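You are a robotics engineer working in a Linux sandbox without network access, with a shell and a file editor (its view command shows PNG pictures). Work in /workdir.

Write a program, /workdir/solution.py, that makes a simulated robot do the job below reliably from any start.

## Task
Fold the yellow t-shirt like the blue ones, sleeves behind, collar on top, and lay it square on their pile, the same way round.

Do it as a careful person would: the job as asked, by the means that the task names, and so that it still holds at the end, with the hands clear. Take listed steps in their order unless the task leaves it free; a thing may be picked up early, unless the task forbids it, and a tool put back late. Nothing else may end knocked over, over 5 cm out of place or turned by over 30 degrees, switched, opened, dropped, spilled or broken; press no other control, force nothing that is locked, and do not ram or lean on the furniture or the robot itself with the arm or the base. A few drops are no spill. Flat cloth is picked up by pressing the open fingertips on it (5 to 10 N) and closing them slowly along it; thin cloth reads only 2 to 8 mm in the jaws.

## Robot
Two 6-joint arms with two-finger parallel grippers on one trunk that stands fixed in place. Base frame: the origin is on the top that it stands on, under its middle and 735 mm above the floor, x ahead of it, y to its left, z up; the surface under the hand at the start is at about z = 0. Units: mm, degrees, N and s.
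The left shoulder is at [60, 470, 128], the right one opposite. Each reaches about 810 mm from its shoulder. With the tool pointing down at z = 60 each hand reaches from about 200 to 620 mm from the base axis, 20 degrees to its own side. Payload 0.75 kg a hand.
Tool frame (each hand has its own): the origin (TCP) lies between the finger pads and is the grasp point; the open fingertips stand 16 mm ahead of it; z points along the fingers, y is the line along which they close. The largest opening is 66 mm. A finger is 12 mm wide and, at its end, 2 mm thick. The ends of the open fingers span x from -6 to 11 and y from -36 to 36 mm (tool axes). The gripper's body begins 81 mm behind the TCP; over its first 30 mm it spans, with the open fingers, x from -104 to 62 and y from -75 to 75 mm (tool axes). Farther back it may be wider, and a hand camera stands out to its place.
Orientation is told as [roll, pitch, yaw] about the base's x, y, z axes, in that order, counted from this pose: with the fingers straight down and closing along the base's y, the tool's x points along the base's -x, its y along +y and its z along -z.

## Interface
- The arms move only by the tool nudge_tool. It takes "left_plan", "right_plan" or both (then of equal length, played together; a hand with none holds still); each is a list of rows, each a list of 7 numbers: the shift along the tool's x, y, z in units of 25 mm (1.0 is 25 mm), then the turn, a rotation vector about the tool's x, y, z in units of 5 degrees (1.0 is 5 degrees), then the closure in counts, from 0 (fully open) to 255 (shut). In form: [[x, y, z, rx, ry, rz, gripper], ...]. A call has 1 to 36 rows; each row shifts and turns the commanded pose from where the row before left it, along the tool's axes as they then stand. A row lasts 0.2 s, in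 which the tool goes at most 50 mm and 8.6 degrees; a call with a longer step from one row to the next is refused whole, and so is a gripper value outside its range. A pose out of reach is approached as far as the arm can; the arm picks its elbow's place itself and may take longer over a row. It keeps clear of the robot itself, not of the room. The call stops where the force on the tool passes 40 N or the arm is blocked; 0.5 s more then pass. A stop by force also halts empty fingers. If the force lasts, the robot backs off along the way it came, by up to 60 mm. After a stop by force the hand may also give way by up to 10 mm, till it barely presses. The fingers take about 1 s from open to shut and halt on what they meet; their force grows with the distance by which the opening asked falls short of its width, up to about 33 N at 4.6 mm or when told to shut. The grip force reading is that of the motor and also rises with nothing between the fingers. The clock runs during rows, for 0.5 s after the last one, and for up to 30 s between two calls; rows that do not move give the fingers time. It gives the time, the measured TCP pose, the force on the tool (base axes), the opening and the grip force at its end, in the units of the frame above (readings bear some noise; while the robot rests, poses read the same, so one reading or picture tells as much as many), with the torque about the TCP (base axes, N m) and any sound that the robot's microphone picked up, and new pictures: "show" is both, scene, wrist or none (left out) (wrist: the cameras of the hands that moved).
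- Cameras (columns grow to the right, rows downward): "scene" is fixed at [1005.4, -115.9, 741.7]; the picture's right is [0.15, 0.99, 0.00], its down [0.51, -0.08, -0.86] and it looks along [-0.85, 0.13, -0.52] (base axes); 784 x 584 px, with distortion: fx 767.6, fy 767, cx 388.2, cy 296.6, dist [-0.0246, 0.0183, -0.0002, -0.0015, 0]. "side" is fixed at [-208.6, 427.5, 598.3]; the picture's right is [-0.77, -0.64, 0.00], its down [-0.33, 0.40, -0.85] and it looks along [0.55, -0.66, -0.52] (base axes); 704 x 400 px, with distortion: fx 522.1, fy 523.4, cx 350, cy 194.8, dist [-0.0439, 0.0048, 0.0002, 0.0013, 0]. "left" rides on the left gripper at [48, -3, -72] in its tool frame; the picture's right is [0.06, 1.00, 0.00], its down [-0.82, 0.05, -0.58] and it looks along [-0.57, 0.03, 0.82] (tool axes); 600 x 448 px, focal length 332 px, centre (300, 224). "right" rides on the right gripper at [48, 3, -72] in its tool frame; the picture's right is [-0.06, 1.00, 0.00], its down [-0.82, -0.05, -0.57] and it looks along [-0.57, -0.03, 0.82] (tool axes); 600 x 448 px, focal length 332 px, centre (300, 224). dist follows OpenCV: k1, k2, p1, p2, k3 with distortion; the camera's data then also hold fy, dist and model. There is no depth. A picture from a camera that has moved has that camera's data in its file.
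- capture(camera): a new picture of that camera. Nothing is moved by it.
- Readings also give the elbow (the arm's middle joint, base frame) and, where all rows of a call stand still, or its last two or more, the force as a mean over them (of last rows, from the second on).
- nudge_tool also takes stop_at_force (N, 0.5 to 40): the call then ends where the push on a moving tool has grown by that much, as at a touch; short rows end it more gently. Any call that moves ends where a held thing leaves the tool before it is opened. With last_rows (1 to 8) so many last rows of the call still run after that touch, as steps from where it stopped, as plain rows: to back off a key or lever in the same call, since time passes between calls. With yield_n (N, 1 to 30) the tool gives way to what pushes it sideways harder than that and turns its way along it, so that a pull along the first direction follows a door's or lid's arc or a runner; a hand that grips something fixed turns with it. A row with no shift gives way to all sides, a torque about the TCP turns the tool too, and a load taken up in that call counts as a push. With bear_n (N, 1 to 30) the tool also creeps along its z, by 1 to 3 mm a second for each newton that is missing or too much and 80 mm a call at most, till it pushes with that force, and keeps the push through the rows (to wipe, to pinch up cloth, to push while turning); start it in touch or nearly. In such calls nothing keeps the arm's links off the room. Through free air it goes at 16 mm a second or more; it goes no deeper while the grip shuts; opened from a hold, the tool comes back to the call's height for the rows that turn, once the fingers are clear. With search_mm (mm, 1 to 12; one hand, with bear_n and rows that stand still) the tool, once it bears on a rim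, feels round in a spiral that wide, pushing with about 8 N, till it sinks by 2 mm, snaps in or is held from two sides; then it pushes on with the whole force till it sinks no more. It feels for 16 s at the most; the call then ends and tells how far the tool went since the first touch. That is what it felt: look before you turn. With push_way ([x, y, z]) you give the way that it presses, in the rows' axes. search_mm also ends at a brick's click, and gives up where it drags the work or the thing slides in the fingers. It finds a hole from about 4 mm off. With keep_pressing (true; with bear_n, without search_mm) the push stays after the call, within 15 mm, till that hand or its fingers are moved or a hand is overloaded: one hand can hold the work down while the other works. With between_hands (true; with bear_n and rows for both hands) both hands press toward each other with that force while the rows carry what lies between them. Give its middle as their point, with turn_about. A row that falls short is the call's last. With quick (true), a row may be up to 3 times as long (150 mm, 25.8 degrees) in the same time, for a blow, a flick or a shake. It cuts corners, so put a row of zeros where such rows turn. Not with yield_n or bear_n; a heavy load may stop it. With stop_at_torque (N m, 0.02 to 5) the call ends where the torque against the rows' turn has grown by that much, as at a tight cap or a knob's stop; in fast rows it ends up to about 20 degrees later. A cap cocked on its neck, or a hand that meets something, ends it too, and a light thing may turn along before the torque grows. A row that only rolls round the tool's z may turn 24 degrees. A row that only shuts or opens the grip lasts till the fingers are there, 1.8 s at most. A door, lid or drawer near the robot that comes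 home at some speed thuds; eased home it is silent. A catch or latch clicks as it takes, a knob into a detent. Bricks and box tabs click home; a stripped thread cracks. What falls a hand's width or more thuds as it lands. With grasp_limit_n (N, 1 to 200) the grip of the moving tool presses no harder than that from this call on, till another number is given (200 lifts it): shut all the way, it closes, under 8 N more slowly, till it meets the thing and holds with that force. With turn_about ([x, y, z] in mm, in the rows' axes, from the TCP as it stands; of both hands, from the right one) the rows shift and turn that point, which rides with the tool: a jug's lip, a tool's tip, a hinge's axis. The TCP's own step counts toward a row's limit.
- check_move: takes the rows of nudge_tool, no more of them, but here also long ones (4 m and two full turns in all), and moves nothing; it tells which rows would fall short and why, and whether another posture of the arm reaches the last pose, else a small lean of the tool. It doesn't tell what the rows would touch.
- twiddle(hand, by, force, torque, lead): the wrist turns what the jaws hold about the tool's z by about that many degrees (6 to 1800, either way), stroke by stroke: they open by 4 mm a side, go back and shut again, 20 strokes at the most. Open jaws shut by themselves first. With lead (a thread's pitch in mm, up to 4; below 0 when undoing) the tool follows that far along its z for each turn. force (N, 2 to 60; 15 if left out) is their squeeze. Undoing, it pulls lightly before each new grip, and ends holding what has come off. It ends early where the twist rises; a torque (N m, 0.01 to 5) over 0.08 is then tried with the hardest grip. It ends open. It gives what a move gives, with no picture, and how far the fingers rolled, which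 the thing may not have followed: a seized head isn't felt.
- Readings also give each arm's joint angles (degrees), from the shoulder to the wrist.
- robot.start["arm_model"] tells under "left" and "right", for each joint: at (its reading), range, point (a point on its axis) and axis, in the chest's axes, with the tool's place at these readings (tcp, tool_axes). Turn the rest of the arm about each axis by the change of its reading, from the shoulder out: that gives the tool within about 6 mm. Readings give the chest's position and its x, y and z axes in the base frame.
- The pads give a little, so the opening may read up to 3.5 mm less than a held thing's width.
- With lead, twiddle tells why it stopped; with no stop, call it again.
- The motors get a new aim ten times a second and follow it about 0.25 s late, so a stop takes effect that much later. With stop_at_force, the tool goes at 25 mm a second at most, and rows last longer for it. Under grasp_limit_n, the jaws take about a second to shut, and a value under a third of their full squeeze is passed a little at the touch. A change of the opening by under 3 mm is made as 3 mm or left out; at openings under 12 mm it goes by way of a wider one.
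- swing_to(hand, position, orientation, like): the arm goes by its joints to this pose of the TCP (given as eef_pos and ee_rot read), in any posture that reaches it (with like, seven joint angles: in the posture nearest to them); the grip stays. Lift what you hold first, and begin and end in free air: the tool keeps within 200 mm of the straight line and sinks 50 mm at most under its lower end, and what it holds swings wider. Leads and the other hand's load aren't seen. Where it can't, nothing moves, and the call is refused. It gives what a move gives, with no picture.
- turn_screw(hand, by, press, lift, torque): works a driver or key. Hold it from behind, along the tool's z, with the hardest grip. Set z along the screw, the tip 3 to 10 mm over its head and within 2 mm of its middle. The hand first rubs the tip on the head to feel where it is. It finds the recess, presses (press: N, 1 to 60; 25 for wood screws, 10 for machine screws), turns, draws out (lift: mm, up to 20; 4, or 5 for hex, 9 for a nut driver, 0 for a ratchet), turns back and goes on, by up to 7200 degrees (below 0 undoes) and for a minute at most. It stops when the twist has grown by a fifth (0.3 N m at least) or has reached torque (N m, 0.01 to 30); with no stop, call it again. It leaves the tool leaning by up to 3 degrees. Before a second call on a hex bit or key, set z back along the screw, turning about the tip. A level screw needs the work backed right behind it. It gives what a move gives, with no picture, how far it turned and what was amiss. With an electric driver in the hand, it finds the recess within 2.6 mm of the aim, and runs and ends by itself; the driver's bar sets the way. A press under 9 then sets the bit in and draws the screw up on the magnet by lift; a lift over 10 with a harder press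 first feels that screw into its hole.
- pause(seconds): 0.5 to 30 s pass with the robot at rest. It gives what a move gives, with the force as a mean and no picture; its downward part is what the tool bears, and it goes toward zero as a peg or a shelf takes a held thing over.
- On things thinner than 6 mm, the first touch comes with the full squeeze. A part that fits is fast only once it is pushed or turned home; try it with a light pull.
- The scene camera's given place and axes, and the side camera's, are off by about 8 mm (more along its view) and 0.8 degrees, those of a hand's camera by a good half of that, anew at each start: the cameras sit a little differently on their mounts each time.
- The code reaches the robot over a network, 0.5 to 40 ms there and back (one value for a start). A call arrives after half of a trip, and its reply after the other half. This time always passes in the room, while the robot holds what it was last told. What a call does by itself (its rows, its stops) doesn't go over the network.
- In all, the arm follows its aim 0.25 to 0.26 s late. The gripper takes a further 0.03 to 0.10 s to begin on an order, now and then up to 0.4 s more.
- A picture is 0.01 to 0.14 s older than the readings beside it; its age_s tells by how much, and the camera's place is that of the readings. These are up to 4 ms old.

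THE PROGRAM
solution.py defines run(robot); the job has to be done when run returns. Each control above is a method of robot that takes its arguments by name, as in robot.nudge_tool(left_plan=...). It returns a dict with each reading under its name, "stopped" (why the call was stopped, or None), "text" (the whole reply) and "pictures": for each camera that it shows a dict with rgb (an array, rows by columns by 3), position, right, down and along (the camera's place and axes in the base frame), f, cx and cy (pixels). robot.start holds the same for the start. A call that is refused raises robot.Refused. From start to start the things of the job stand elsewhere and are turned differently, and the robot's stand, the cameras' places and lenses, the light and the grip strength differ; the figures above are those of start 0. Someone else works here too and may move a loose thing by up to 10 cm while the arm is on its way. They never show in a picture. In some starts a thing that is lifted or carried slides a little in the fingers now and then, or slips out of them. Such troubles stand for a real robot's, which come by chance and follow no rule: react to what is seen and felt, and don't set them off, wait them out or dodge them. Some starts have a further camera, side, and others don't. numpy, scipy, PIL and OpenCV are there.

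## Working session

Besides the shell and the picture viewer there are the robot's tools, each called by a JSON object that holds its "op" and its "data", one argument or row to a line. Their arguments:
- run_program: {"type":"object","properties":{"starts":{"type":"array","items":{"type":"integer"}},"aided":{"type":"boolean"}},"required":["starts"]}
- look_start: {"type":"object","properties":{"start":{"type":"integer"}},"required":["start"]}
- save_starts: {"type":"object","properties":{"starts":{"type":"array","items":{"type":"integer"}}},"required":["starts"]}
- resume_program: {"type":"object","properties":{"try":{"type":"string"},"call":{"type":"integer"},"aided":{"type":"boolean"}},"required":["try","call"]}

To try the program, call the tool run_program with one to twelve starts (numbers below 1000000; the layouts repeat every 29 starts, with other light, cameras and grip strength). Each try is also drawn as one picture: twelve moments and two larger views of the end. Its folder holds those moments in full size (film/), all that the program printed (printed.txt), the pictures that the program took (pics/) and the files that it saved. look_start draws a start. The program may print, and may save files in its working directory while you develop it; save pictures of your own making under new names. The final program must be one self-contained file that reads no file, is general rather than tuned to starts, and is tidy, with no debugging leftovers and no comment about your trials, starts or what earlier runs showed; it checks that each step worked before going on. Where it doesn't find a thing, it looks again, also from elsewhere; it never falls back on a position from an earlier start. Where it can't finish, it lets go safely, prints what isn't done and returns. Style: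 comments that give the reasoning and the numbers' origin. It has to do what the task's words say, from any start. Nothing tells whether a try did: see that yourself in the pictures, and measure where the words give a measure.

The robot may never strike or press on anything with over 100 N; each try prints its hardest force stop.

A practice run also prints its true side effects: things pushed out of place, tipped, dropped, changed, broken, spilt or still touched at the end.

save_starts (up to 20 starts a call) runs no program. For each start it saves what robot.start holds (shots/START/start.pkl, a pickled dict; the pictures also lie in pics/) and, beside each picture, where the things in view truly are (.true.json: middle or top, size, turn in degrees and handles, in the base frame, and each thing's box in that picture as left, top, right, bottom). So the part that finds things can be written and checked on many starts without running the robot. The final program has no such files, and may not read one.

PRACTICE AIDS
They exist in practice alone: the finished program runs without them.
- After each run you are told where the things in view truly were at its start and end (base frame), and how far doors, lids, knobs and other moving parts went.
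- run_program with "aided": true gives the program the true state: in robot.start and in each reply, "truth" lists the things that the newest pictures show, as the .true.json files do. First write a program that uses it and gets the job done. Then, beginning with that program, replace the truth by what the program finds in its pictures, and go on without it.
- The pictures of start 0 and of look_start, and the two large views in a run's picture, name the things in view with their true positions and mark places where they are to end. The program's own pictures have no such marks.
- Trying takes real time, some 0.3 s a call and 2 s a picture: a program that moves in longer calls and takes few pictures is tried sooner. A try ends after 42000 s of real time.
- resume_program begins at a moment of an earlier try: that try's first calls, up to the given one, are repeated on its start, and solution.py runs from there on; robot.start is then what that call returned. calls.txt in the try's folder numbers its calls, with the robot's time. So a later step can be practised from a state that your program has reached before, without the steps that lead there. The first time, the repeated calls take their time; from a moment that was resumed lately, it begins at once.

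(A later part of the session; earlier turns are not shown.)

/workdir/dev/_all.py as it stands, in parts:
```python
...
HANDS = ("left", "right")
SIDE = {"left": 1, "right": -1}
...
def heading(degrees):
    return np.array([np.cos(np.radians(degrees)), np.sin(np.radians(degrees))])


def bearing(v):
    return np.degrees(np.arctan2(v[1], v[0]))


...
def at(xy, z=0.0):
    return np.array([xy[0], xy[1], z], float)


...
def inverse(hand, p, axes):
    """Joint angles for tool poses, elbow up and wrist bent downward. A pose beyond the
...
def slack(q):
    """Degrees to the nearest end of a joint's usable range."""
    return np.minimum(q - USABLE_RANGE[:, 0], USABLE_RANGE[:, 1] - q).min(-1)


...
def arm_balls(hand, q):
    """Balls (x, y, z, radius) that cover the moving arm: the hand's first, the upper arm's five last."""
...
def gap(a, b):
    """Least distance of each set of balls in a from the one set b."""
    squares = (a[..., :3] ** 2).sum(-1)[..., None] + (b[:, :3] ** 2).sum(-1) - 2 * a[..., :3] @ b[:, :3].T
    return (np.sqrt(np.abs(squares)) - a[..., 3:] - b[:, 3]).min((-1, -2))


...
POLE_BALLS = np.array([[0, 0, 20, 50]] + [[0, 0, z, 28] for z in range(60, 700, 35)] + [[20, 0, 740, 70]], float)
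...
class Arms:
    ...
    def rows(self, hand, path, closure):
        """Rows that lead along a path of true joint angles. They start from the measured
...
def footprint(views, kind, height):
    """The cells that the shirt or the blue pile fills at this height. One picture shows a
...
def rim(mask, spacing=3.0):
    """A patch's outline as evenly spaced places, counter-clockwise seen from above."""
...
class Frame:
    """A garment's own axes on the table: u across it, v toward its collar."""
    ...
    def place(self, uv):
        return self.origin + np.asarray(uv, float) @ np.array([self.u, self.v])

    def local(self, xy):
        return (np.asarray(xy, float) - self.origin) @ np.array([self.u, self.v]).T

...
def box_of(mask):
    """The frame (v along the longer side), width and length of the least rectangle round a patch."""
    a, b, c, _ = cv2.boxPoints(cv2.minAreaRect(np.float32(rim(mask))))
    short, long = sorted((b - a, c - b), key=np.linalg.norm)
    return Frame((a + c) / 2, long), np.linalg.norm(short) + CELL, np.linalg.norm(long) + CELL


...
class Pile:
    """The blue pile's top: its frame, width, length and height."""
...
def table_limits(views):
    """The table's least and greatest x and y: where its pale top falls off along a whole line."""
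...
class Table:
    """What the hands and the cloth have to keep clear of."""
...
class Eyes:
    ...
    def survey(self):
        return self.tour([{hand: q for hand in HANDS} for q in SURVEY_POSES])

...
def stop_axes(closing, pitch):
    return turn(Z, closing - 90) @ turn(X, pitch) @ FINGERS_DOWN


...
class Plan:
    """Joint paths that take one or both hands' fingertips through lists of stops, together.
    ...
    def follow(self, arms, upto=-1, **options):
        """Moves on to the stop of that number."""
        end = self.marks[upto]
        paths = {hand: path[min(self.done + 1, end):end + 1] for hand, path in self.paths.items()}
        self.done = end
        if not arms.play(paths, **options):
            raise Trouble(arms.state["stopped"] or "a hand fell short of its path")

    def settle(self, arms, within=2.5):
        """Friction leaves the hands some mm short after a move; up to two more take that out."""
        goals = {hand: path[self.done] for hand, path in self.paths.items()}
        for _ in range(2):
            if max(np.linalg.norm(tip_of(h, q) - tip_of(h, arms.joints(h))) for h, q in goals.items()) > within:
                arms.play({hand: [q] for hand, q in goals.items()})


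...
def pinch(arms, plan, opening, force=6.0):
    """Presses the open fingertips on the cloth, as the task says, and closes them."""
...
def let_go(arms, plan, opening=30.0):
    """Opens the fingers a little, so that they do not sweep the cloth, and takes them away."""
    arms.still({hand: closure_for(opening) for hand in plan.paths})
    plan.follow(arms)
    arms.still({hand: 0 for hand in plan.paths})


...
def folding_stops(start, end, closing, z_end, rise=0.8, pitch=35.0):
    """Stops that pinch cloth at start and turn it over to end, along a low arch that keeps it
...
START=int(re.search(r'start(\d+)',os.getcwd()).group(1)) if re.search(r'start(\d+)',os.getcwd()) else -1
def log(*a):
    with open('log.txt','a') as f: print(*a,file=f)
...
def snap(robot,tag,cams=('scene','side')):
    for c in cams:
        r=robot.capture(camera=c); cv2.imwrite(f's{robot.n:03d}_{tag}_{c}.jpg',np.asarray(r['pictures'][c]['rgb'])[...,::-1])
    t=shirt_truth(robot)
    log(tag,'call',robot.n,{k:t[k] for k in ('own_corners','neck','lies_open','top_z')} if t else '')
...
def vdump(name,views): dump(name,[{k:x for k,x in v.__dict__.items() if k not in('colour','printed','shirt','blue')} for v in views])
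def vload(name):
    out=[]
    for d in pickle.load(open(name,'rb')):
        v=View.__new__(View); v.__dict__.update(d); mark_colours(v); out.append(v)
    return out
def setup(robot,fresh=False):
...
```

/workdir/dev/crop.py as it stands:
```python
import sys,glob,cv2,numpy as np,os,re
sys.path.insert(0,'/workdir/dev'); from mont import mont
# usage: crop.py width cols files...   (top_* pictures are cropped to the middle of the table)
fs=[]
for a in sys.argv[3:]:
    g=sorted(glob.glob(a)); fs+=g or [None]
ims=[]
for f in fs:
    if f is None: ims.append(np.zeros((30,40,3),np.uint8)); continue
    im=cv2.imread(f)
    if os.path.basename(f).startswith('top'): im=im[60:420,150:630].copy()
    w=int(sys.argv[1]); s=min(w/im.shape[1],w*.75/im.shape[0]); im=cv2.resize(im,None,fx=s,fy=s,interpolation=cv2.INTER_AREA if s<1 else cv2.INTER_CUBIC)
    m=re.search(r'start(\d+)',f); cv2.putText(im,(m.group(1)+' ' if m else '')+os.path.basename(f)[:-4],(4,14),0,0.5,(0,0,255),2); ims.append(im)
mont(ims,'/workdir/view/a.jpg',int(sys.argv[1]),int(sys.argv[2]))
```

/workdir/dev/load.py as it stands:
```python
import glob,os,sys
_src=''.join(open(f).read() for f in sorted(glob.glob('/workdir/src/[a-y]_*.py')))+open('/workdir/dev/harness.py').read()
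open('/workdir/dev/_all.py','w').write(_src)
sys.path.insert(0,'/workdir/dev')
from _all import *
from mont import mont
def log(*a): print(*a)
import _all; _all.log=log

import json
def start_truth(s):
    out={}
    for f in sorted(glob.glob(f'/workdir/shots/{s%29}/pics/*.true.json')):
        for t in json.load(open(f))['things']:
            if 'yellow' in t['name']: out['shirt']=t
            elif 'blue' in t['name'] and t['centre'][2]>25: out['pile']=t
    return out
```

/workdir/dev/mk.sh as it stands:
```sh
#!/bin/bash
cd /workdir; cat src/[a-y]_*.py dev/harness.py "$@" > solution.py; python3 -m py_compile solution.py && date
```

View /workdir/view/b.jpg

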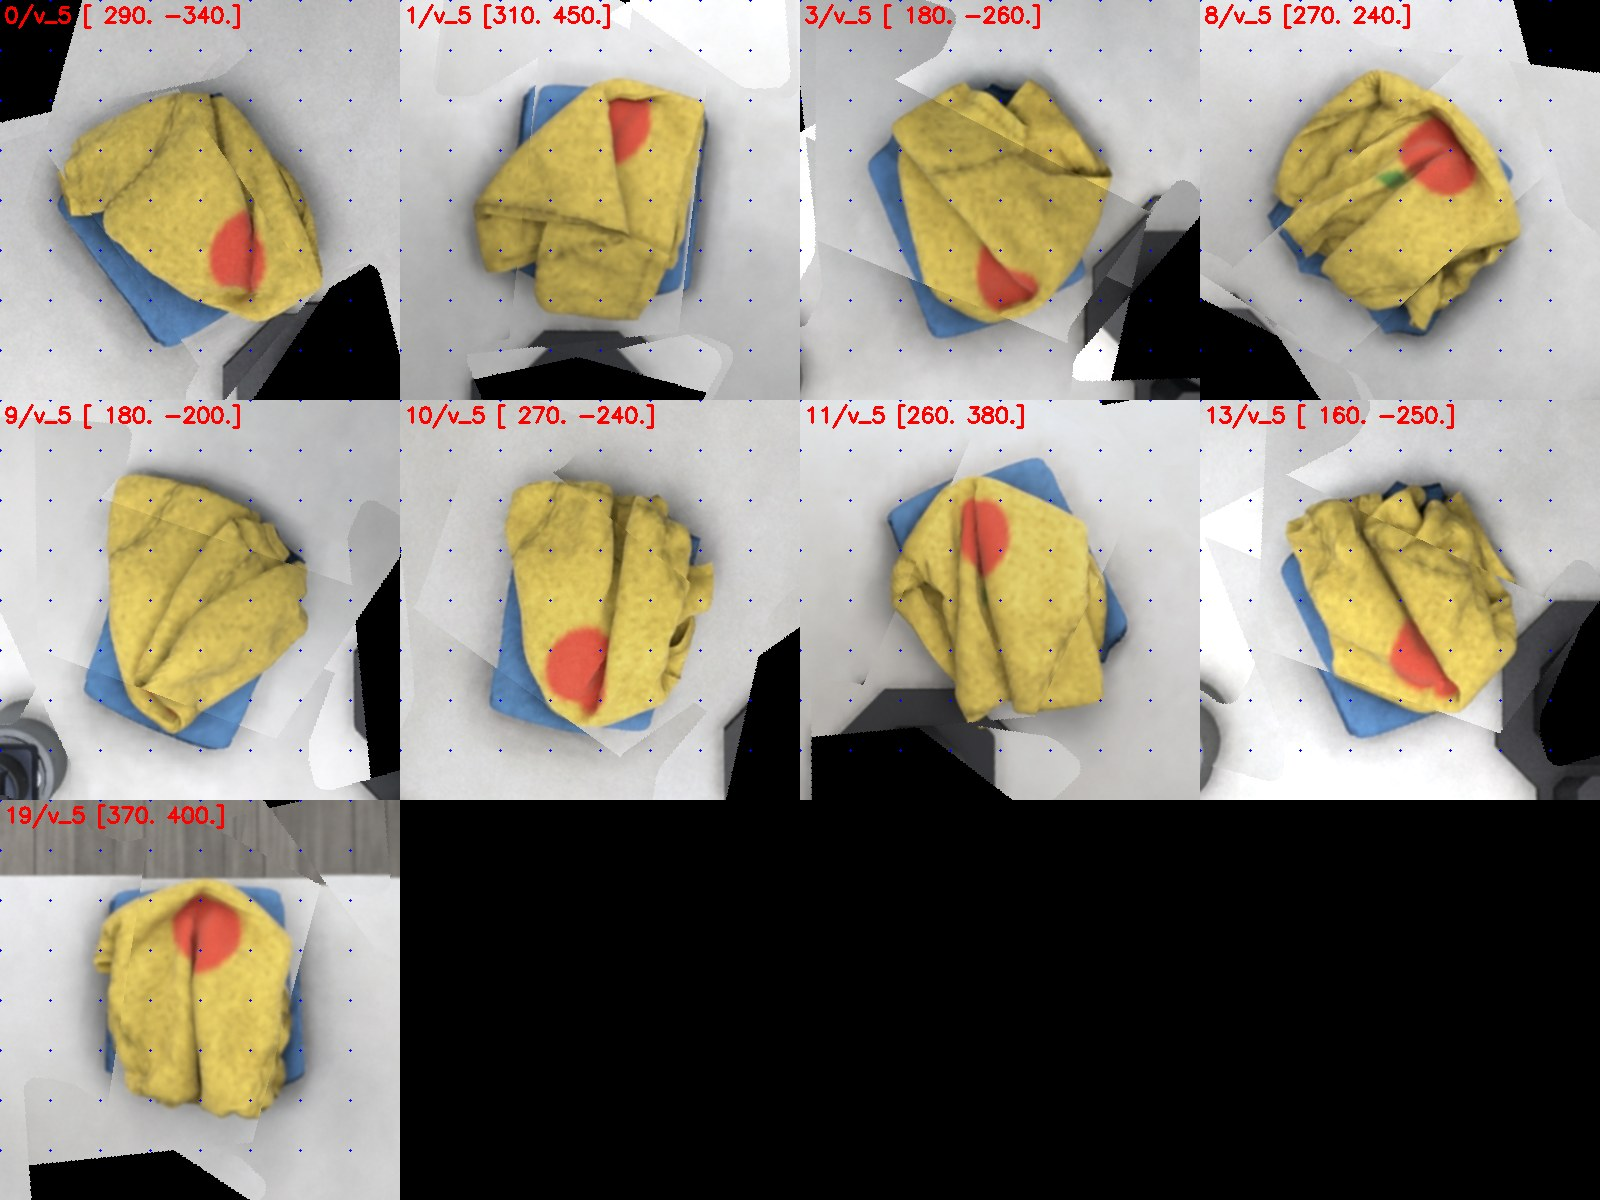

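View /workdir/view/a.jpg

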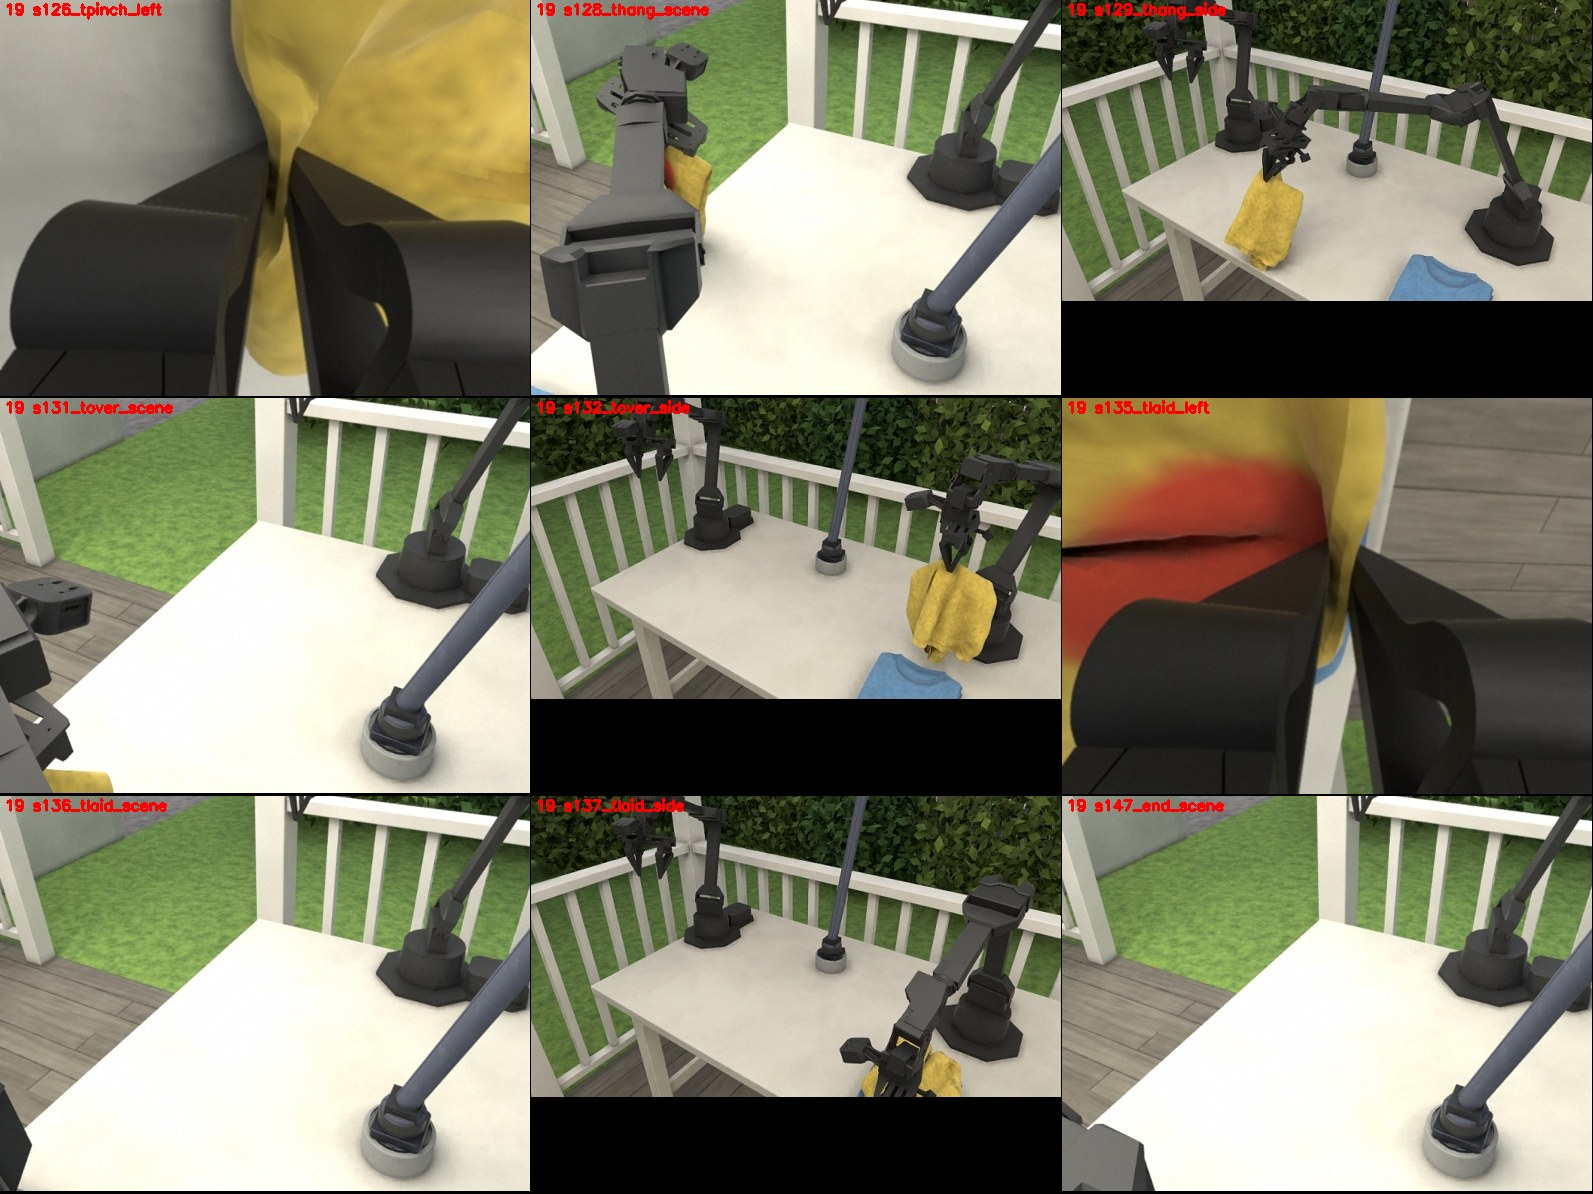

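```bash
cd /workdir && grep -n -B7 "Traceback" runs/011_start4/log.txt | cut -c1-330; grep -n -B3 "Traceback" runs/011_start20/log.txt | cut -c1-330; tail -5 runs/011_start4/calls.txt | cut -c1-200; grep -n "call" runs/011_start19/log.txt | cut -c1-40 | tr '\n' ' '; grep -h "^  c" runs/011_start*/log.txt | grep -o "\[['\"].*" | cut -c1-120 | sed 's/[0-9.]\+/N/g' | sort | uniq -c | sort -rn | head -20
```

```text
94-  c89 t=168.6 (+1.9 sim, 1 real) 6  l:[346, 298, 379] F[0, 2, 1] w65.7 r:[345, -275, 387] F[-4, -5, -8] w66.0 
95-32 call 91 {'own_corners': [[69.0, -38.0, 20.0], [85.0, 71.0, 6.0], [411.0, -8.0, 15.0], [402.0, 9.0, 36.0]], 'neck': [485.0, 11.0, 2.0], 'lies_open': 0.54, 'top_z': 37.0}
96-frame [58.6  6.1] -0.2526896350451344
97-plans [85, 18045]
98-  c92 t=177.9 (+9.3 sim, 5 real) 36  l:[118, 90, 133] F[1, -1, 4] w65.7 r:[90, -48, 144] F[1, 1, 4] w66.0 
99-  c93 t=179.0 (+1.1 sim, 1 real) 3  l:[94, 90, 116] F[0, 0, 4] w65.7 r:[68, -48, 128] F[0, 1, 4] w66.0 
100-  c94 t=180.3 (+1.3 sim, 1 real) 4  l:[86, 90, 42] F[0, -2, 3] w35.6 r:[61, -49, 58] F[0, -6, 2] w36.0 ["right hand out of reach, approached as far as the arm can: row 4 (row 4: the arm would meet the robot's body; short by 8.0 mm and 0.0 degrees)"]
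101:Traceback (most recent call last):
152-  c144 t=249.3 (+9.4 sim, 6 real) 36  l:[124, 64, 134] F[1, -1, 3] w65.9 r:[90, -48, 132] F[1, 1, 4] w65.6 
153-  c145 t=250.1 (+0.8 sim, 1 real) 1  l:[116, 63, 128] F[0, 0, 4] w65.9 r:[81, -48, 126] F[0, 1, 4] w65.6 
154-  c146 t=251.4 (+1.3 sim, 6 real) 4  l:[108, 63, 54] F[0, -1, 5] w35.8 r:[78, -50, 54] F[0, -8, 0] w35.5 ["right hand out of reach, approached as far as the arm can: row 4 (row 4: the arm would meet the robot's body; short by 7.0 mm and 3.0 degrees)"]
155:Traceback (most recent call last):
90 168.6 s capture
91 168.6 s capture
92 177.9 s nudge_tool
93 179.0 s nudge_tool
94 180.3 s nudge_tool
4:0 call 6 {'own_corners': [[343.0, 70.0 23:ataut call 23 {'own_corners': [[336.0 32:1 call 33 {'own_corners': [[390.0, -1 46:btaut call 45 {'own_corners': [[329.0 55:2 call 55 {'own_corners': [[78.0, -13 77:31 call 75 {'own_corners': [[74.0, -1 97:32 call 93 {'own_corners': [[79.0, -3 117:4 call 113 {'own_corners': [[482.0,  131:tpinch call 126 {'own_corners': [[47 133:thang call 129 {'own_corners': [[436 135:tover call 132 {'own_corners': [[216 138:tlaid call 137 {'own_corners': [[274 145:end call 148 {'own_corners': [[272.0       2 ["right hand out of reach, approached as far as the arm can: row N (row N: the arm would meet the robot's body; short by
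      1 ["right hand out of reach, approached as far as the arm can: row N (row N: the arm can't take that pose from this postur
      1 ["left hand out of reach, approached as far as the arm can: row N (row N: the arm can't take that pose from this posture
```

```bash
cd /workdir && grep "^  c" runs/011_start4/log.txt | sed -n '8,32p' | cut -c1-200; grep -A12 "fold 1 hem" runs/011_start9/log.txt | cut -c1-170
```

```text
  c12 t=19.2 (+1.1 sim, 26 real) 1 {'bear_n': 6.0} l:[276, 179, 18] F[2, -4, 10] w5.0 r:[398, 5, 21] F[-7, -8, 6] w2.5 
  c13 t=23.3 (+4.1 sim, 87 real) 17  l:[337, 166, 389] F[1, -1, -4] w4.7 r:[327, -141, 404] F[4, 8, 4] w2.5 
  c14 t=26.2 (+2.9 sim, 51 real) 12 {'bear_n': 3, 'push_way': [0.9749038919924965, 0.11065385766836969, -0.19317899772229646]} l:[336, 197, 395] F[7, -8, 11] w4.7 
  c15 t=29.1 (+2.9 sim, 40 real) 12 {'bear_n': 3, 'push_way': [0.9736323677737796, -0.0723564248963742, -0.21634361603578597]} r:[327, -173, 406] F[6, 10, 10] w2.5 
  c16 t=32.1 (+3.0 sim, 50 real) 12 {'bear_n': 3, 'push_way': [0.9725694103588318, 0.1156657184098536, -0.20181720347633003]} l:[335, 221, 396] F[5, -9, 8] w4.7 
  c17 t=35.0 (+2.9 sim, 44 real) 12 {'bear_n': 3, 'push_way': [0.971302871646327, -0.07856145590767495, -0.22449683556180747]} r:[326, -186, 406] F[5, 9, 9] w2.5 
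  c18 t=38.0 (+3.0 sim, 47 real) 12 {'bear_n': 3, 'push_way': [0.9722758955441386, 0.11325322194413232, -0.20458076806756775]} l:[334, 230, 396] F[6, -9, 8] w4.7 
  c19 t=40.9 (+2.9 sim, 49 real) 12 {'bear_n': 3, 'push_way': [0.970642988501061, -0.07704905976257367, -0.22785001923070408]} r:[325, -191, 406] F[6, 11, 9] w2.5 
  c22 t=48.3 (+7.4 sim, 98 real) 31  l:[134, 199, 29] F[1, 0, 3] w4.7 r:[116, -201, 29] F[0, 1, 4] w2.5 
  c23 t=49.4 (+1.1 sim, 15 real) 1  l:[134, 199, 28] F[0, -3, 4] w30.4 r:[116, -202, 28] F[0, 1, 2] w30.4 
  c24 t=50.5 (+1.1 sim, 14 real) 3  l:[109, 202, 113] F[1, 0, -6] w30.4 r:[93, -212, 118] F[-1, 1, -5] w30.4 
  c25 t=52.7 (+2.2 sim, 3 real) 1  l:[108, 202, 113] F[-2, -3, -1] w66.0 r:[93, -213, 118] F[0, 1, -5] w66.0 
  c26 t=56.5 (+3.8 sim, 3 real) 16  l:[254, 174, 408] F[-1, 0, -5] w66.0 r:[247, -154, 422] F[0, 1, -4] w66.0 
  c29 t=58.3 (+1.8 sim, 1 real) 6  l:[345, 296, 380] F[0, 1, 0] w66.0 r:[346, -276, 392] F[-2, -3, -4] w66.0 
  c32 t=62.5 (+4.2 sim, 3 real) 13  l:[377, 146, 122] F[1, -1, 3] w66.0 r:[368, -127, 129] F[0, 0, 3] w66.0 
  c33 t=63.4 (+0.9 sim, 1 real) 2  l:[378, 145, 46] F[1, 0, 4] w34.1 r:[364, -126, 52] F[-1, 1, 4] w34.1 
  c34 t=64.1 (+0.7 sim, 4 real) 1  l:[376, 143, 25] F[2, -1, 4] w34.1 r:[364, -124, 31] F[1, 1, 4] w34.1 
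  c35 t=64.9 (+0.8 sim, 12 real) 1  l:[375, 143, 18] F[2, -1, 12] w34.4 r:[364, -124, 21] F[2, 0, 5] w34.1 
  c36 t=65.8 (+0.9 sim, 15 real) 2 {'bear_n': 6.0} l:[375, 143, 18] F[1, 0, 10] w34.4 r:[364, -123, 19] F[4, 3, 14] w34.1 
  c37 t=67.1 (+1.3 sim, 22 real) 1 {'bear_n': 6.0} l:[371, 139, 18] F[-1, 1, 8] w3.1 r:[362, -121, 19] F[-2, 0, 9] w3.1 
  c38 t=71.2 (+4.1 sim, 46 real) 17  l:[334, 144, 433] F[-1, -1, -4] w2.8 r:[323, -121, 447] F[0, 3, -3] w2.8 
  c39 t=74.1 (+2.9 sim, 31 real) 12 {'bear_n': 3, 'push_way': [0.9281185400816664, 0.21090613814819423, -0.30678099101491113]} l:[331, 174, 438] F[5, -11, 12] w2.8 
  c40 t=77.1 (+3.0 sim, 26 real) 12 {'bear_n': 3, 'push_way': [0.9282346628009538, -0.20334843215153234, -0.3114961089906468]} r:[320, -131, 450] F[5, 15, 12] w2.8 
  c41 t=80.0 (+2.9 sim, 28 real) 12 {'bear_n': 3, 'push_way': [0.9226532261013887, 0.2158567315381973, -0.31955734354626597]} l:[329, 175, 437] F[6, -13, 11] w2.8 
  c44 t=87.8 (+7.8 sim, 102 real) 33  l:[109, 154, 28] F[0, -2, 4] w2.5 r:[84, -133, 32] F[0, 2, 4] w2.8 
fold 1 hem [142.6  33.5]
plans [2, 8994]
  c102 t=186.6 (+5.2 sim, 3 real) 20  l:[531, 194, 119] F[-11, 7, -2] w66.0 r:[339, -399, 340] F[6, 2, 7] w66.0 
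  c103 t=187.8 (+1.2 sim, 1 real) 3  l:[530, 184, 53] F[1, 0, 4] w34.0 
  c104 t=188.5 (+0.7 sim, 2 real) 1  l:[527, 185, 29] F[1, -1, 4] w34.0 
  c105 t=189.2 (+0.7 sim, 7 real) 1  l:[528, 186, 18] F[1, -1, 6] w34.2 
  c106 t=190.1 (+0.9 sim, 10 real) 2 {'bear_n': 6.0} l:[528, 186, 17] F[1, -1, 8] w34.2 
  c107 t=191.3 (+1.2 sim, 12 real) 1 {'bear_n': 6.0} l:[528, 183, 18] F[0, -2, 9] w3.4 
pinch {'left': 3.4}
  c108 t=193.4 (+2.1 sim, 27 real) 8  l:[498, 95, 24] F[0, -2, 5] w2.9 
  c109 t=194.1 (+0.7 sim, 8 real) 1  l:[498, 94, 22] F[-3, 4, 7] w2.9 
  c110 t=194.9 (+0.8 sim, 8 real) 1  l:[494, 88, 23] F[-8, 11, 3] w2.9 
  c111 t=195.8 (+0.9 sim, 11 real) 1  l:[499, 90, 26] F[0, 1, 7] w23.0 
```

```bash
cd /workdir && for s in 9 13; do grep "call" runs/011_start$s/log.txt | cut -c1-16 | tr '\n' ' '; echo; done
cat > dev/e8.py <<'E'
import traceback
def look(robot,eyes,tag):
    views=eyes.survey(); vdump('v_'+tag,views); snap(robot,tag,()); return views
def best_plan(table,ways,spacing=25):
    ps=[Plan(dict(zip(hs,ways)),table,spacing=spacing) for hs in itertools.permutations(HANDS,len(ways))]
    p=min(ps,key=lambda p:p.cost); log('plans',[round(q.cost) for q in ps]); return p
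def job(robot,arms,eyes):
    v0=vload(f'/workdir/runs/011_start{START}/v_0.pkl'); table=Table(table_limits(v0),Pile(v0))
    views=look(robot,eyes,'s'); m=footprint(views,'shirt',5); B,w,l=box_of(m)
    v=B.v*np.sign(B.v[0])*np.sign(table.pile.frame.origin[1]); F=Frame(B.origin-v*l/2,v); L=F.local(rim(m)); log('strip',w,l)
    M=L[L[:,1]>300]; mid=(M[:,0].max()+M[:,0].min())/2; M=L[L[:,1]<100]; mid0=(M[:,0].max()+M[:,0].min())/2; ways=[]
    for side in (-1,1):
        u=mid+side*72; top=L[np.abs(L[:,0]-u)<6][:,1].max(); p=np.array([u,top-9]); log('p',p)
        ways.append(folding_stops(F.place(p),F.place((mid0+side*74,-18+l-top+9)),bearing(F.v),20,0.75))
    p=best_plan(table,ways,35)
    log('pinch',pinch(arms,p,40)); p.follow(arms,5); snap(robot,'up',('scene','side')); p.follow(arms,-3); p.settle(arms,4); snap(robot,'down',('side','left')); let_go(arms,p,24)
    look(robot,eyes,'p')
    if START==4:
        for h in HANDS:
            for b in (0,-40*SIDE[h],40*SIDE[h],80*SIDE[h]):
                for cl in (0,45,90,135,180,225,270,315):
                    ax=stop_axes(cl,0); path=[inverse(h,at(heading(b)*r,z),ax) for r,z in [(260,200)]+[(r,25) for r in range(220,40,-10)]]
                    if slack(np.array(path)).min()<0: continue
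                    r=robot.r.check_move(**{h+'_plan':arms.rows(h,path,0)}); k=re.search(r"row (\d+): the arm would meet",r['text'])
                    if k: i=int(k.group(1))-1; log('probe',h,b,cl,240-10*i-10,'gap',round(gap(arm_balls(h,path[i]-arms.zero_error[h])[:-5],POLE_BALLS)))
                    else: log('probe',h,b,cl,r['text'][:150])
def run(robot):
    robot,arms,eyes=setup(robot)
    try: job(robot,arms,eyes)
    except Exception: log(traceback.format_exc())
E
bash dev/mk.sh dev/e8.py
```

```text
0 call 6 {'own_c ataut call 15 {' 1 call 25 {'own_ btaut call 37 {' 2 call 48 {'own_ 31 call 66 {'own 32 call 84 {'own 33 call 101 {'ow 34 call 119 {'ow 4 call 138 {'own tpinch call 151  thang call 154 { tover call 157 { tlaid call 163 { end call 174 {'o 
0 call 6 {'own_c ataut call 23 {' 1 call 33 {'own_ btaut call 45 {' 2 call 56 {'own_ 31 call 75 {'own 32 call 93 {'own 33 call 110 {'ow 34 call 130 {'ow 4 call 151 {'own tpinch call 164  thang call 167 { tover call 170 { tlaid call 176 { end call 187 {'o 
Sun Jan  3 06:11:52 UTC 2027
```

{"op": "resume_program", "data": {
  "try": "011_start4",
  "call": 91,
  "aided": true
}}

```text
start 4: the program ran to its end; ended at 196 s after 23 calls; force stops 0; side effects: child tee is still touched; picture: runs/012_start4/film.png
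truly, at the start (base frame, mm): yellow t-shirt middle [321.0, 76.0, 31.0], its own corners (two of the hem, then the upper outer ends) [[354.0, 82.0, 8.0], [330.0, 93.0, 1.0], [280.0, 172.0, 1.0], [328.0, -27.0, 2.0]], the middle of its top edge [274.0, 68.0, 2.0], 22% lying open; folded blue t-shirt middle [321.0, 482.0, 31.0], turned 55.0 degrees; folded blue t-shirt middle [320.0, 485.0, 10.0], turned 54.0 degrees
truly, at the end (base frame, mm): yellow t-shirt middle [165.0, 29.0, 18.0], its own corners (two of the hem, then the upper outer ends) [[65.0, -60.0, 23.0], [55.0, 71.0, 4.0], [148.0, -4.0, 19.0], [146.0, -25.0, 26.0]], the middle of its top edge [107.0, 82.0, 32.0], 28% lying open
```

{"op": "resume_program", "data": {
  "try": "011_start19",
  "call": 93,
  "aided": true
}}

```text
start 19: the program ran to its end; ended at 195 s after 24 calls; force stops 0; side effects: child tee is still touched; picture: runs/013_start19/film.png
truly, at the start (base frame, mm): yellow t-shirt middle [313.0, 55.0, 31.0], its own corners (two of the hem, then the upper outer ends) [[343.0, 70.0, 8.0], [317.0, 74.0, 1.0], [245.0, 134.0, 1.0], [352.0, -41.0, 2.0]], the middle of its top edge [272.0, 33.0, 2.0], 22% lying open; folded blue t-shirt middle [380.0, 393.0, 31.0], turned 91.0 degrees; folded blue t-shirt middle [377.0, 396.0, 10.0], turned 90.0 degrees
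truly, at the end (base frame, mm): yellow t-shirt middle [169.0, 11.0, 16.0], its own corners (two of the hem, then the upper outer ends) [[75.0, -54.0, 5.0], [78.0, 94.0, 5.0], [195.0, 38.0, 17.0], [196.0, -55.0, 26.0]], the middle of its top edge [46.0, 10.0, 15.0], 31% lying open; folded blue t-shirt middle [380.0, 393.0, 31.0], turned 91.0 degrees; folded blue t-shirt middle [377.0, 396.0, 10.0], turned 90.0 degrees
```

```bash
cd /workdir; ls -la --time-style=full-iso runs/012_start4/log.txt runs/013_start19/log.txt runs/012_start4/v_s.pkl runs/013_start19/v_s.pkl; grep -v probe runs/012_start4/log.txt | cut -c1-200 | tail -22; grep probe runs/012_start4/log.txt | cut -c1-100 | head -50; python dev/zoom.py 530 3 400 15 runs/012_start4/v_p.pkl runs/013_start19/v_p.pkl; cp view/a.jpg view/b.jpg; python dev/crop.py 530 3 runs/012_start4/s*_{up,down}_*.jpg runs/013_start19/s*_{up,down}_*.jpg
```

```text
-rw-r--r-- 1 agent agent    3330 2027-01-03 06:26:53.071176419 +0000 runs/012_start4/log.txt
-rw-r--r-- 1 agent agent 4303669 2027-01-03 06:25:01.874057300 +0000 runs/012_start4/v_s.pkl
-rw-r--r-- 1 agent agent    3425 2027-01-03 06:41:18.691217801 +0000 runs/013_start19/log.txt
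-rw-r--r-- 1 agent agent 4303669 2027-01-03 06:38:53.052033150 +0000 runs/013_start19/v_s.pkl
  c21 t=193.6 (+2.1 sim, 12 real) 7  l:[52, 92, 117] F[4, 7, 1] w23.9 r:[24, -70, 110] F[0, 2, -7] w23.9 
  c22 t=195.0 (+1.4 sim, 7 real) 1  l:[52, 92, 117] F[5, 6, 2] w66.0 r:[24, -70, 111] F[0, 0, -6] w66.0 
  c23 t=196.0 (+1.0 sim, 6 real) 36  l:[61, 93, 117] F[3, 4, -2] w66.0 r:[48, -71, 118] F[0, 1, -5] w66.0 ["left hand out of reach, approached as far as the arm can: row 1 (row 1: the arm would meet t
Traceback (most recent call last):
  File "solution.py", line 1004, in run
    try: job(robot,arms,eyes)
         ~~~^^^^^^^^^^^^^^^^^
  File "solution.py", line 992, in job
    look(robot,eyes,'p')
    ~~~~^^^^^^^^^^^^^^^^
  File "solution.py", line 978, in look
    views=eyes.survey(); vdump('v_'+tag,views); snap(robot,tag,()); return views
  File "solution.py", line 624, in survey
    return self.tour([{hand: q for hand in HANDS} for q in SURVEY_POSES])
           ~~~~~~~~~^^^^^^^^^^^^^^^^^^^^^^^^^^^^^^^^^^^^^^^^^^^^^^^^^^^^^
  File "solution.py", line 609, in tour
    travel(self.arms, goals)
    ~~~~~~^^^^^^^^^^^^^^^^^^
  File "solution.py", line 596, in travel
    raise Trouble("an arm was stopped on its way")
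<run_path>.Trouble: an arm was stopped on its way
Traceback (most recent call last):
  File "/workdir/dev/zoom.py", line 18, in <module>
    cv2.imwrite('/workdir/view/a.jpg',np.vstack([np.hstack(ims[i:i+cols]) for i in range(0,len(ims),cols)]),[1,88])
                                      ~~~~~~~~~^^^^^^^^^^^^^^^^^^^^^^^^^^^^^^^^^^^^^^^^^^^^^^^^^^^^^^^^^^^^
ValueError: need at least one array to concatenate
```

View /workdir/view/b.jpg

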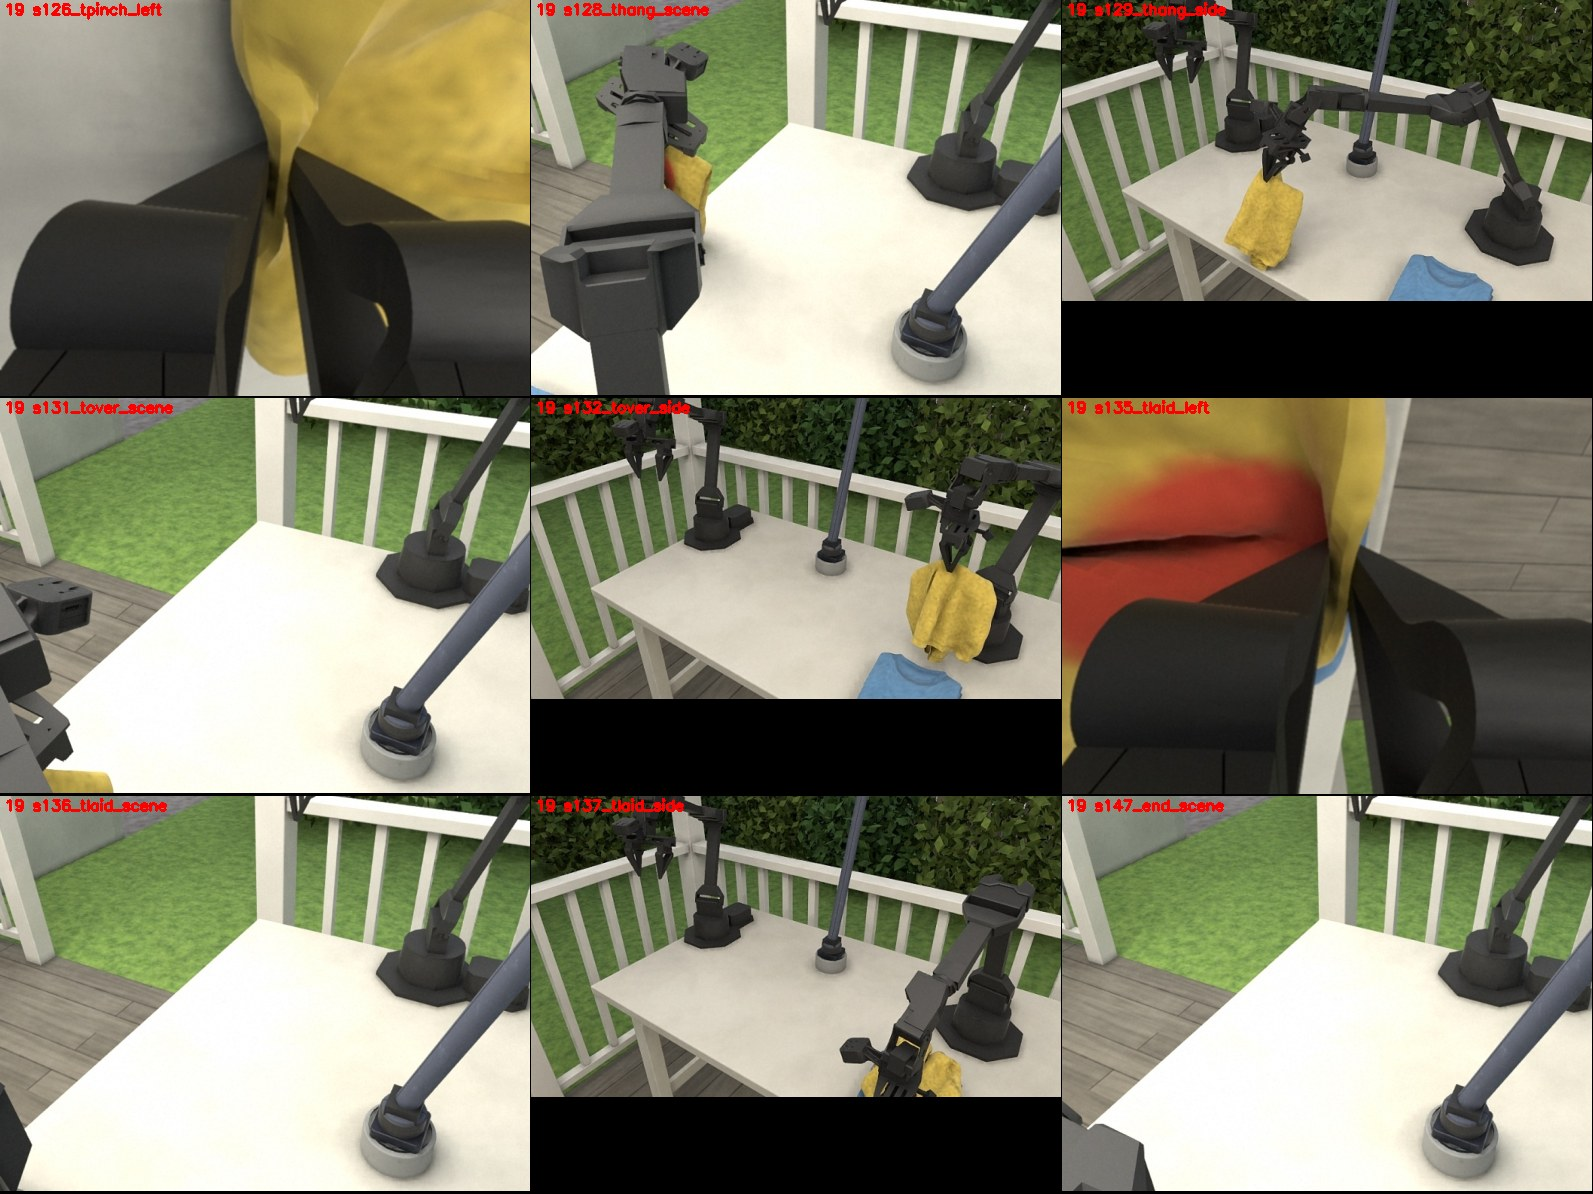

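View /workdir/view/a.jpg

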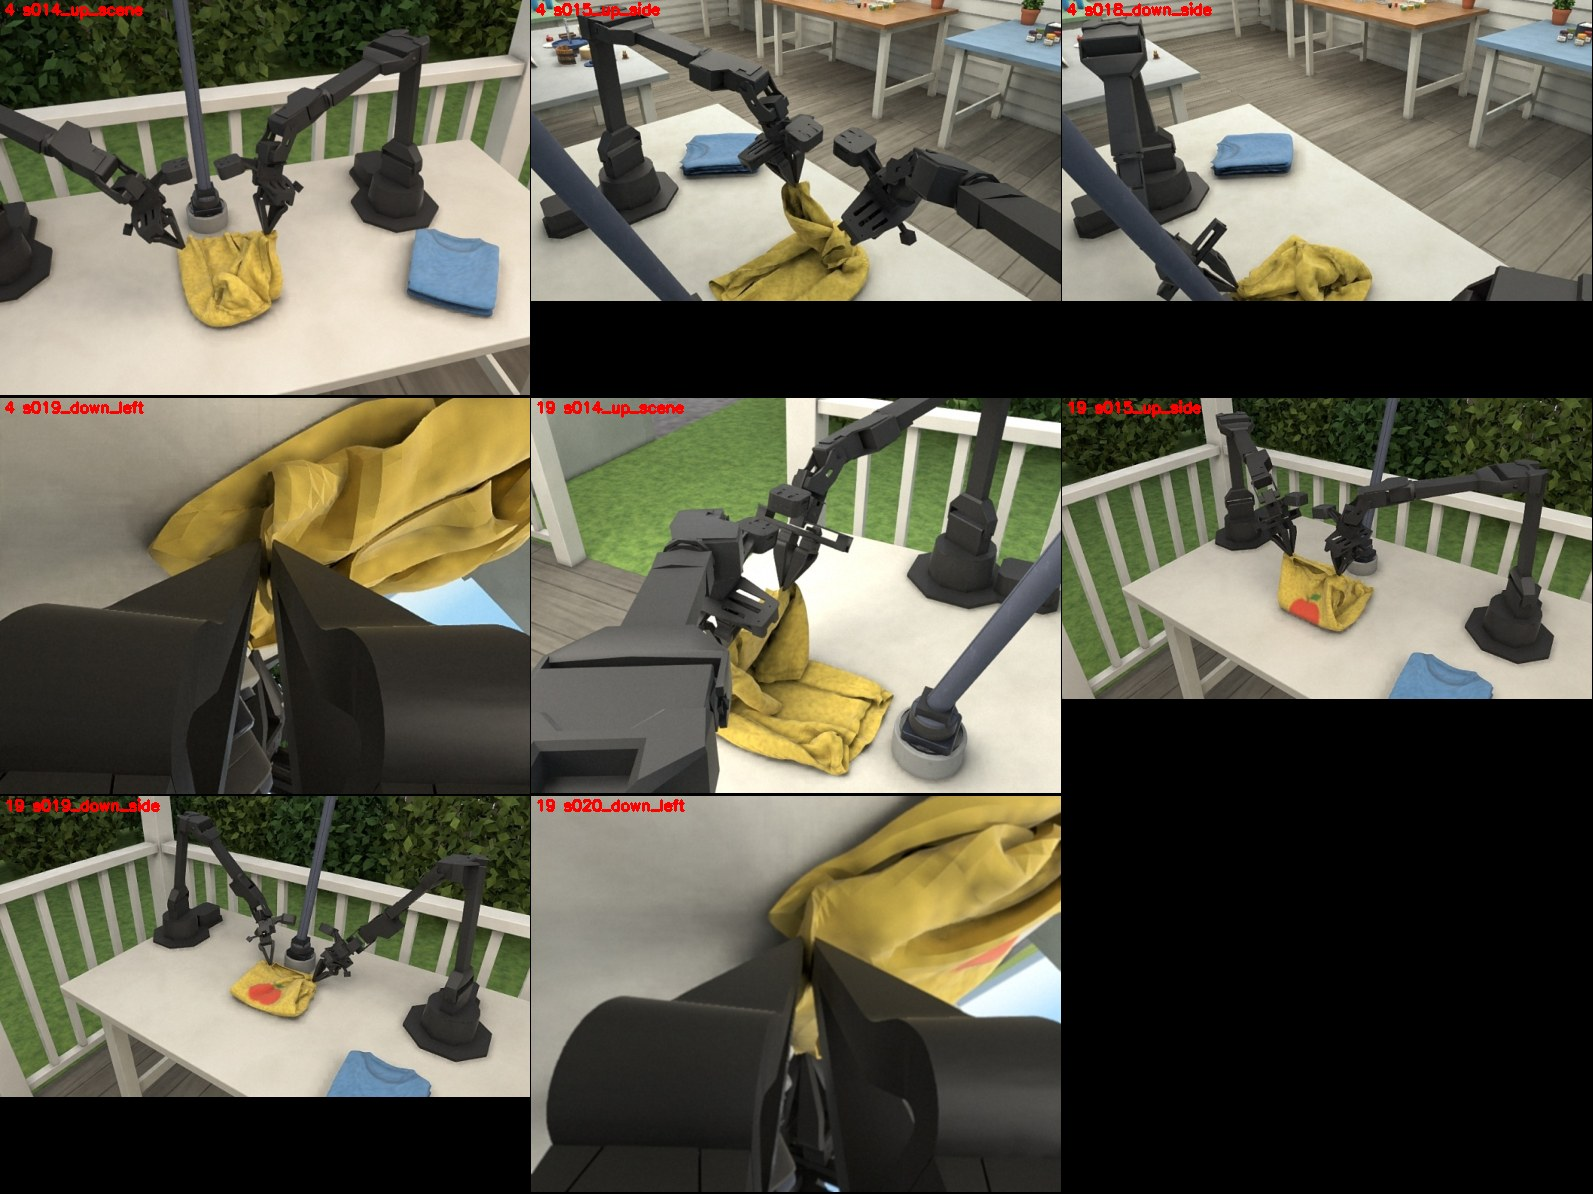

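```bash
cd /workdir && grep -E "strip|^p |pinch|plans" runs/012_start4/log.txt runs/013_start19/log.txt | cut -c1-150; grep -A3 "^  c1[0-3] " runs/012_start4/log.txt | cut -c1-160 | head; grep "c23 \|c24 " runs/012_start4/log.txt runs/013_start19/log.txt | cut -c100-400; ls runs/012_start4/film; python dev/zoom.py 530 3 500 5 runs/011_start4/v_32.pkl runs/012_start4/v_s.pkl runs/013_start19/v_s.pkl; cp view/a.jpg view/b.jpg
```

```text
runs/012_start4/log.txt:strip 189.99057 433.17676
runs/012_start4/log.txt:p [-72. 410.]
runs/012_start4/log.txt:p [ 72.  409.2]
runs/012_start4/log.txt:plans [70, 23192]
runs/012_start4/log.txt:pinch {'left': 3.1, 'right': 0.0}
runs/013_start19/log.txt:strip 191.99516 431.6591
runs/013_start19/log.txt:p [-71.  404.6]
runs/013_start19/log.txt:p [ 73.  408.5]
runs/013_start19/log.txt:plans [93, 24865]
runs/013_start19/log.txt:pinch {'left': 2.5, 'right': 2.2}
  c10 t=181.7 (+0.8 sim, 6 real) 1  l:[466, 94, 20] F[-5, 4, 11] w40.0 r:[463, -76, 23] F[-2, -2, 10] w40.0 
  c11 t=182.6 (+0.9 sim, 8 real) 2 {'bear_n': 6.0} l:[466, 94, 20] F[-7, 6, 10] w40.0 r:[463, -76, 23] F[0, -2, 9] w40.0 
  c12 t=183.9 (+1.3 sim, 10 real) 1 {'bear_n': 6.0} l:[463, 91, 20] F[-9, 6, 10] w3.1 r:[459, -71, 23] F[-5, -3, 9] w0.0 
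pinch {'left': 3.1, 'right': 0.0}
  c13 t=186.3 (+2.4 sim, 15 real) 9  l:[267, 94, 164] F[6, -10, -1] w2.8 r:[261, -76, 174] F[6, 7, 1] w0.0 
up call 15 {'own_corners': [[78.0, -44.0, 24.0], [92.0, 80.0, 6.0], [285.0, 4.0, 83.0], [287.0, -20.0, 87.0]], 'neck': [292.0, 81.0, 113.0], 'lies_open': 0.35, 
  c16 t=189.5 (+3.2 sim, 21 real) 13  l:[77, 98, 34] F[2, 6, 3] w2.8 r:[41, -74, 32] F[3, -6, 3] w0.0 
  c17 t=190.3 (+0.8 sim, 6 real) 1  l:[74, 94, 31] F[2, 7, 3] w2.8 r:[39, -74, 31] F[3, -5, 1] w0.0 
8, -71, 118] F[0, 1, -5] w66.0 ["left hand out of reach, approached as far as the arm can: row 1 (row 1: the arm would meet the robot's body; short by 28.0 mm and 6.0 degrees)", "right hand out of reach, approached as far as the arm can: row 1 (row 1: the arm would meet the robot's body; short by 13.
, -78, 103] F[0, 1, -6] w66.0 
51, -78, 104] F[0, 1, -7] w66.0 ["left hand out of reach, approached as far as the arm can: row 1 (row 1: the arm would meet the robot's body; short by 6.0 mm and 1.0 degrees)", "right hand out of reach, approached as far as the arm can: row 1 (row 1: the arm would meet the robot's body; short by 36.
00_0s.png
01_15s.png
02_29s.png
03_48s.png
04_62s.png
05_77s.png
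06_96s.png
07_114s.png
08_130s.png
09_157s.png
10_179s.png
11_196s.png
```

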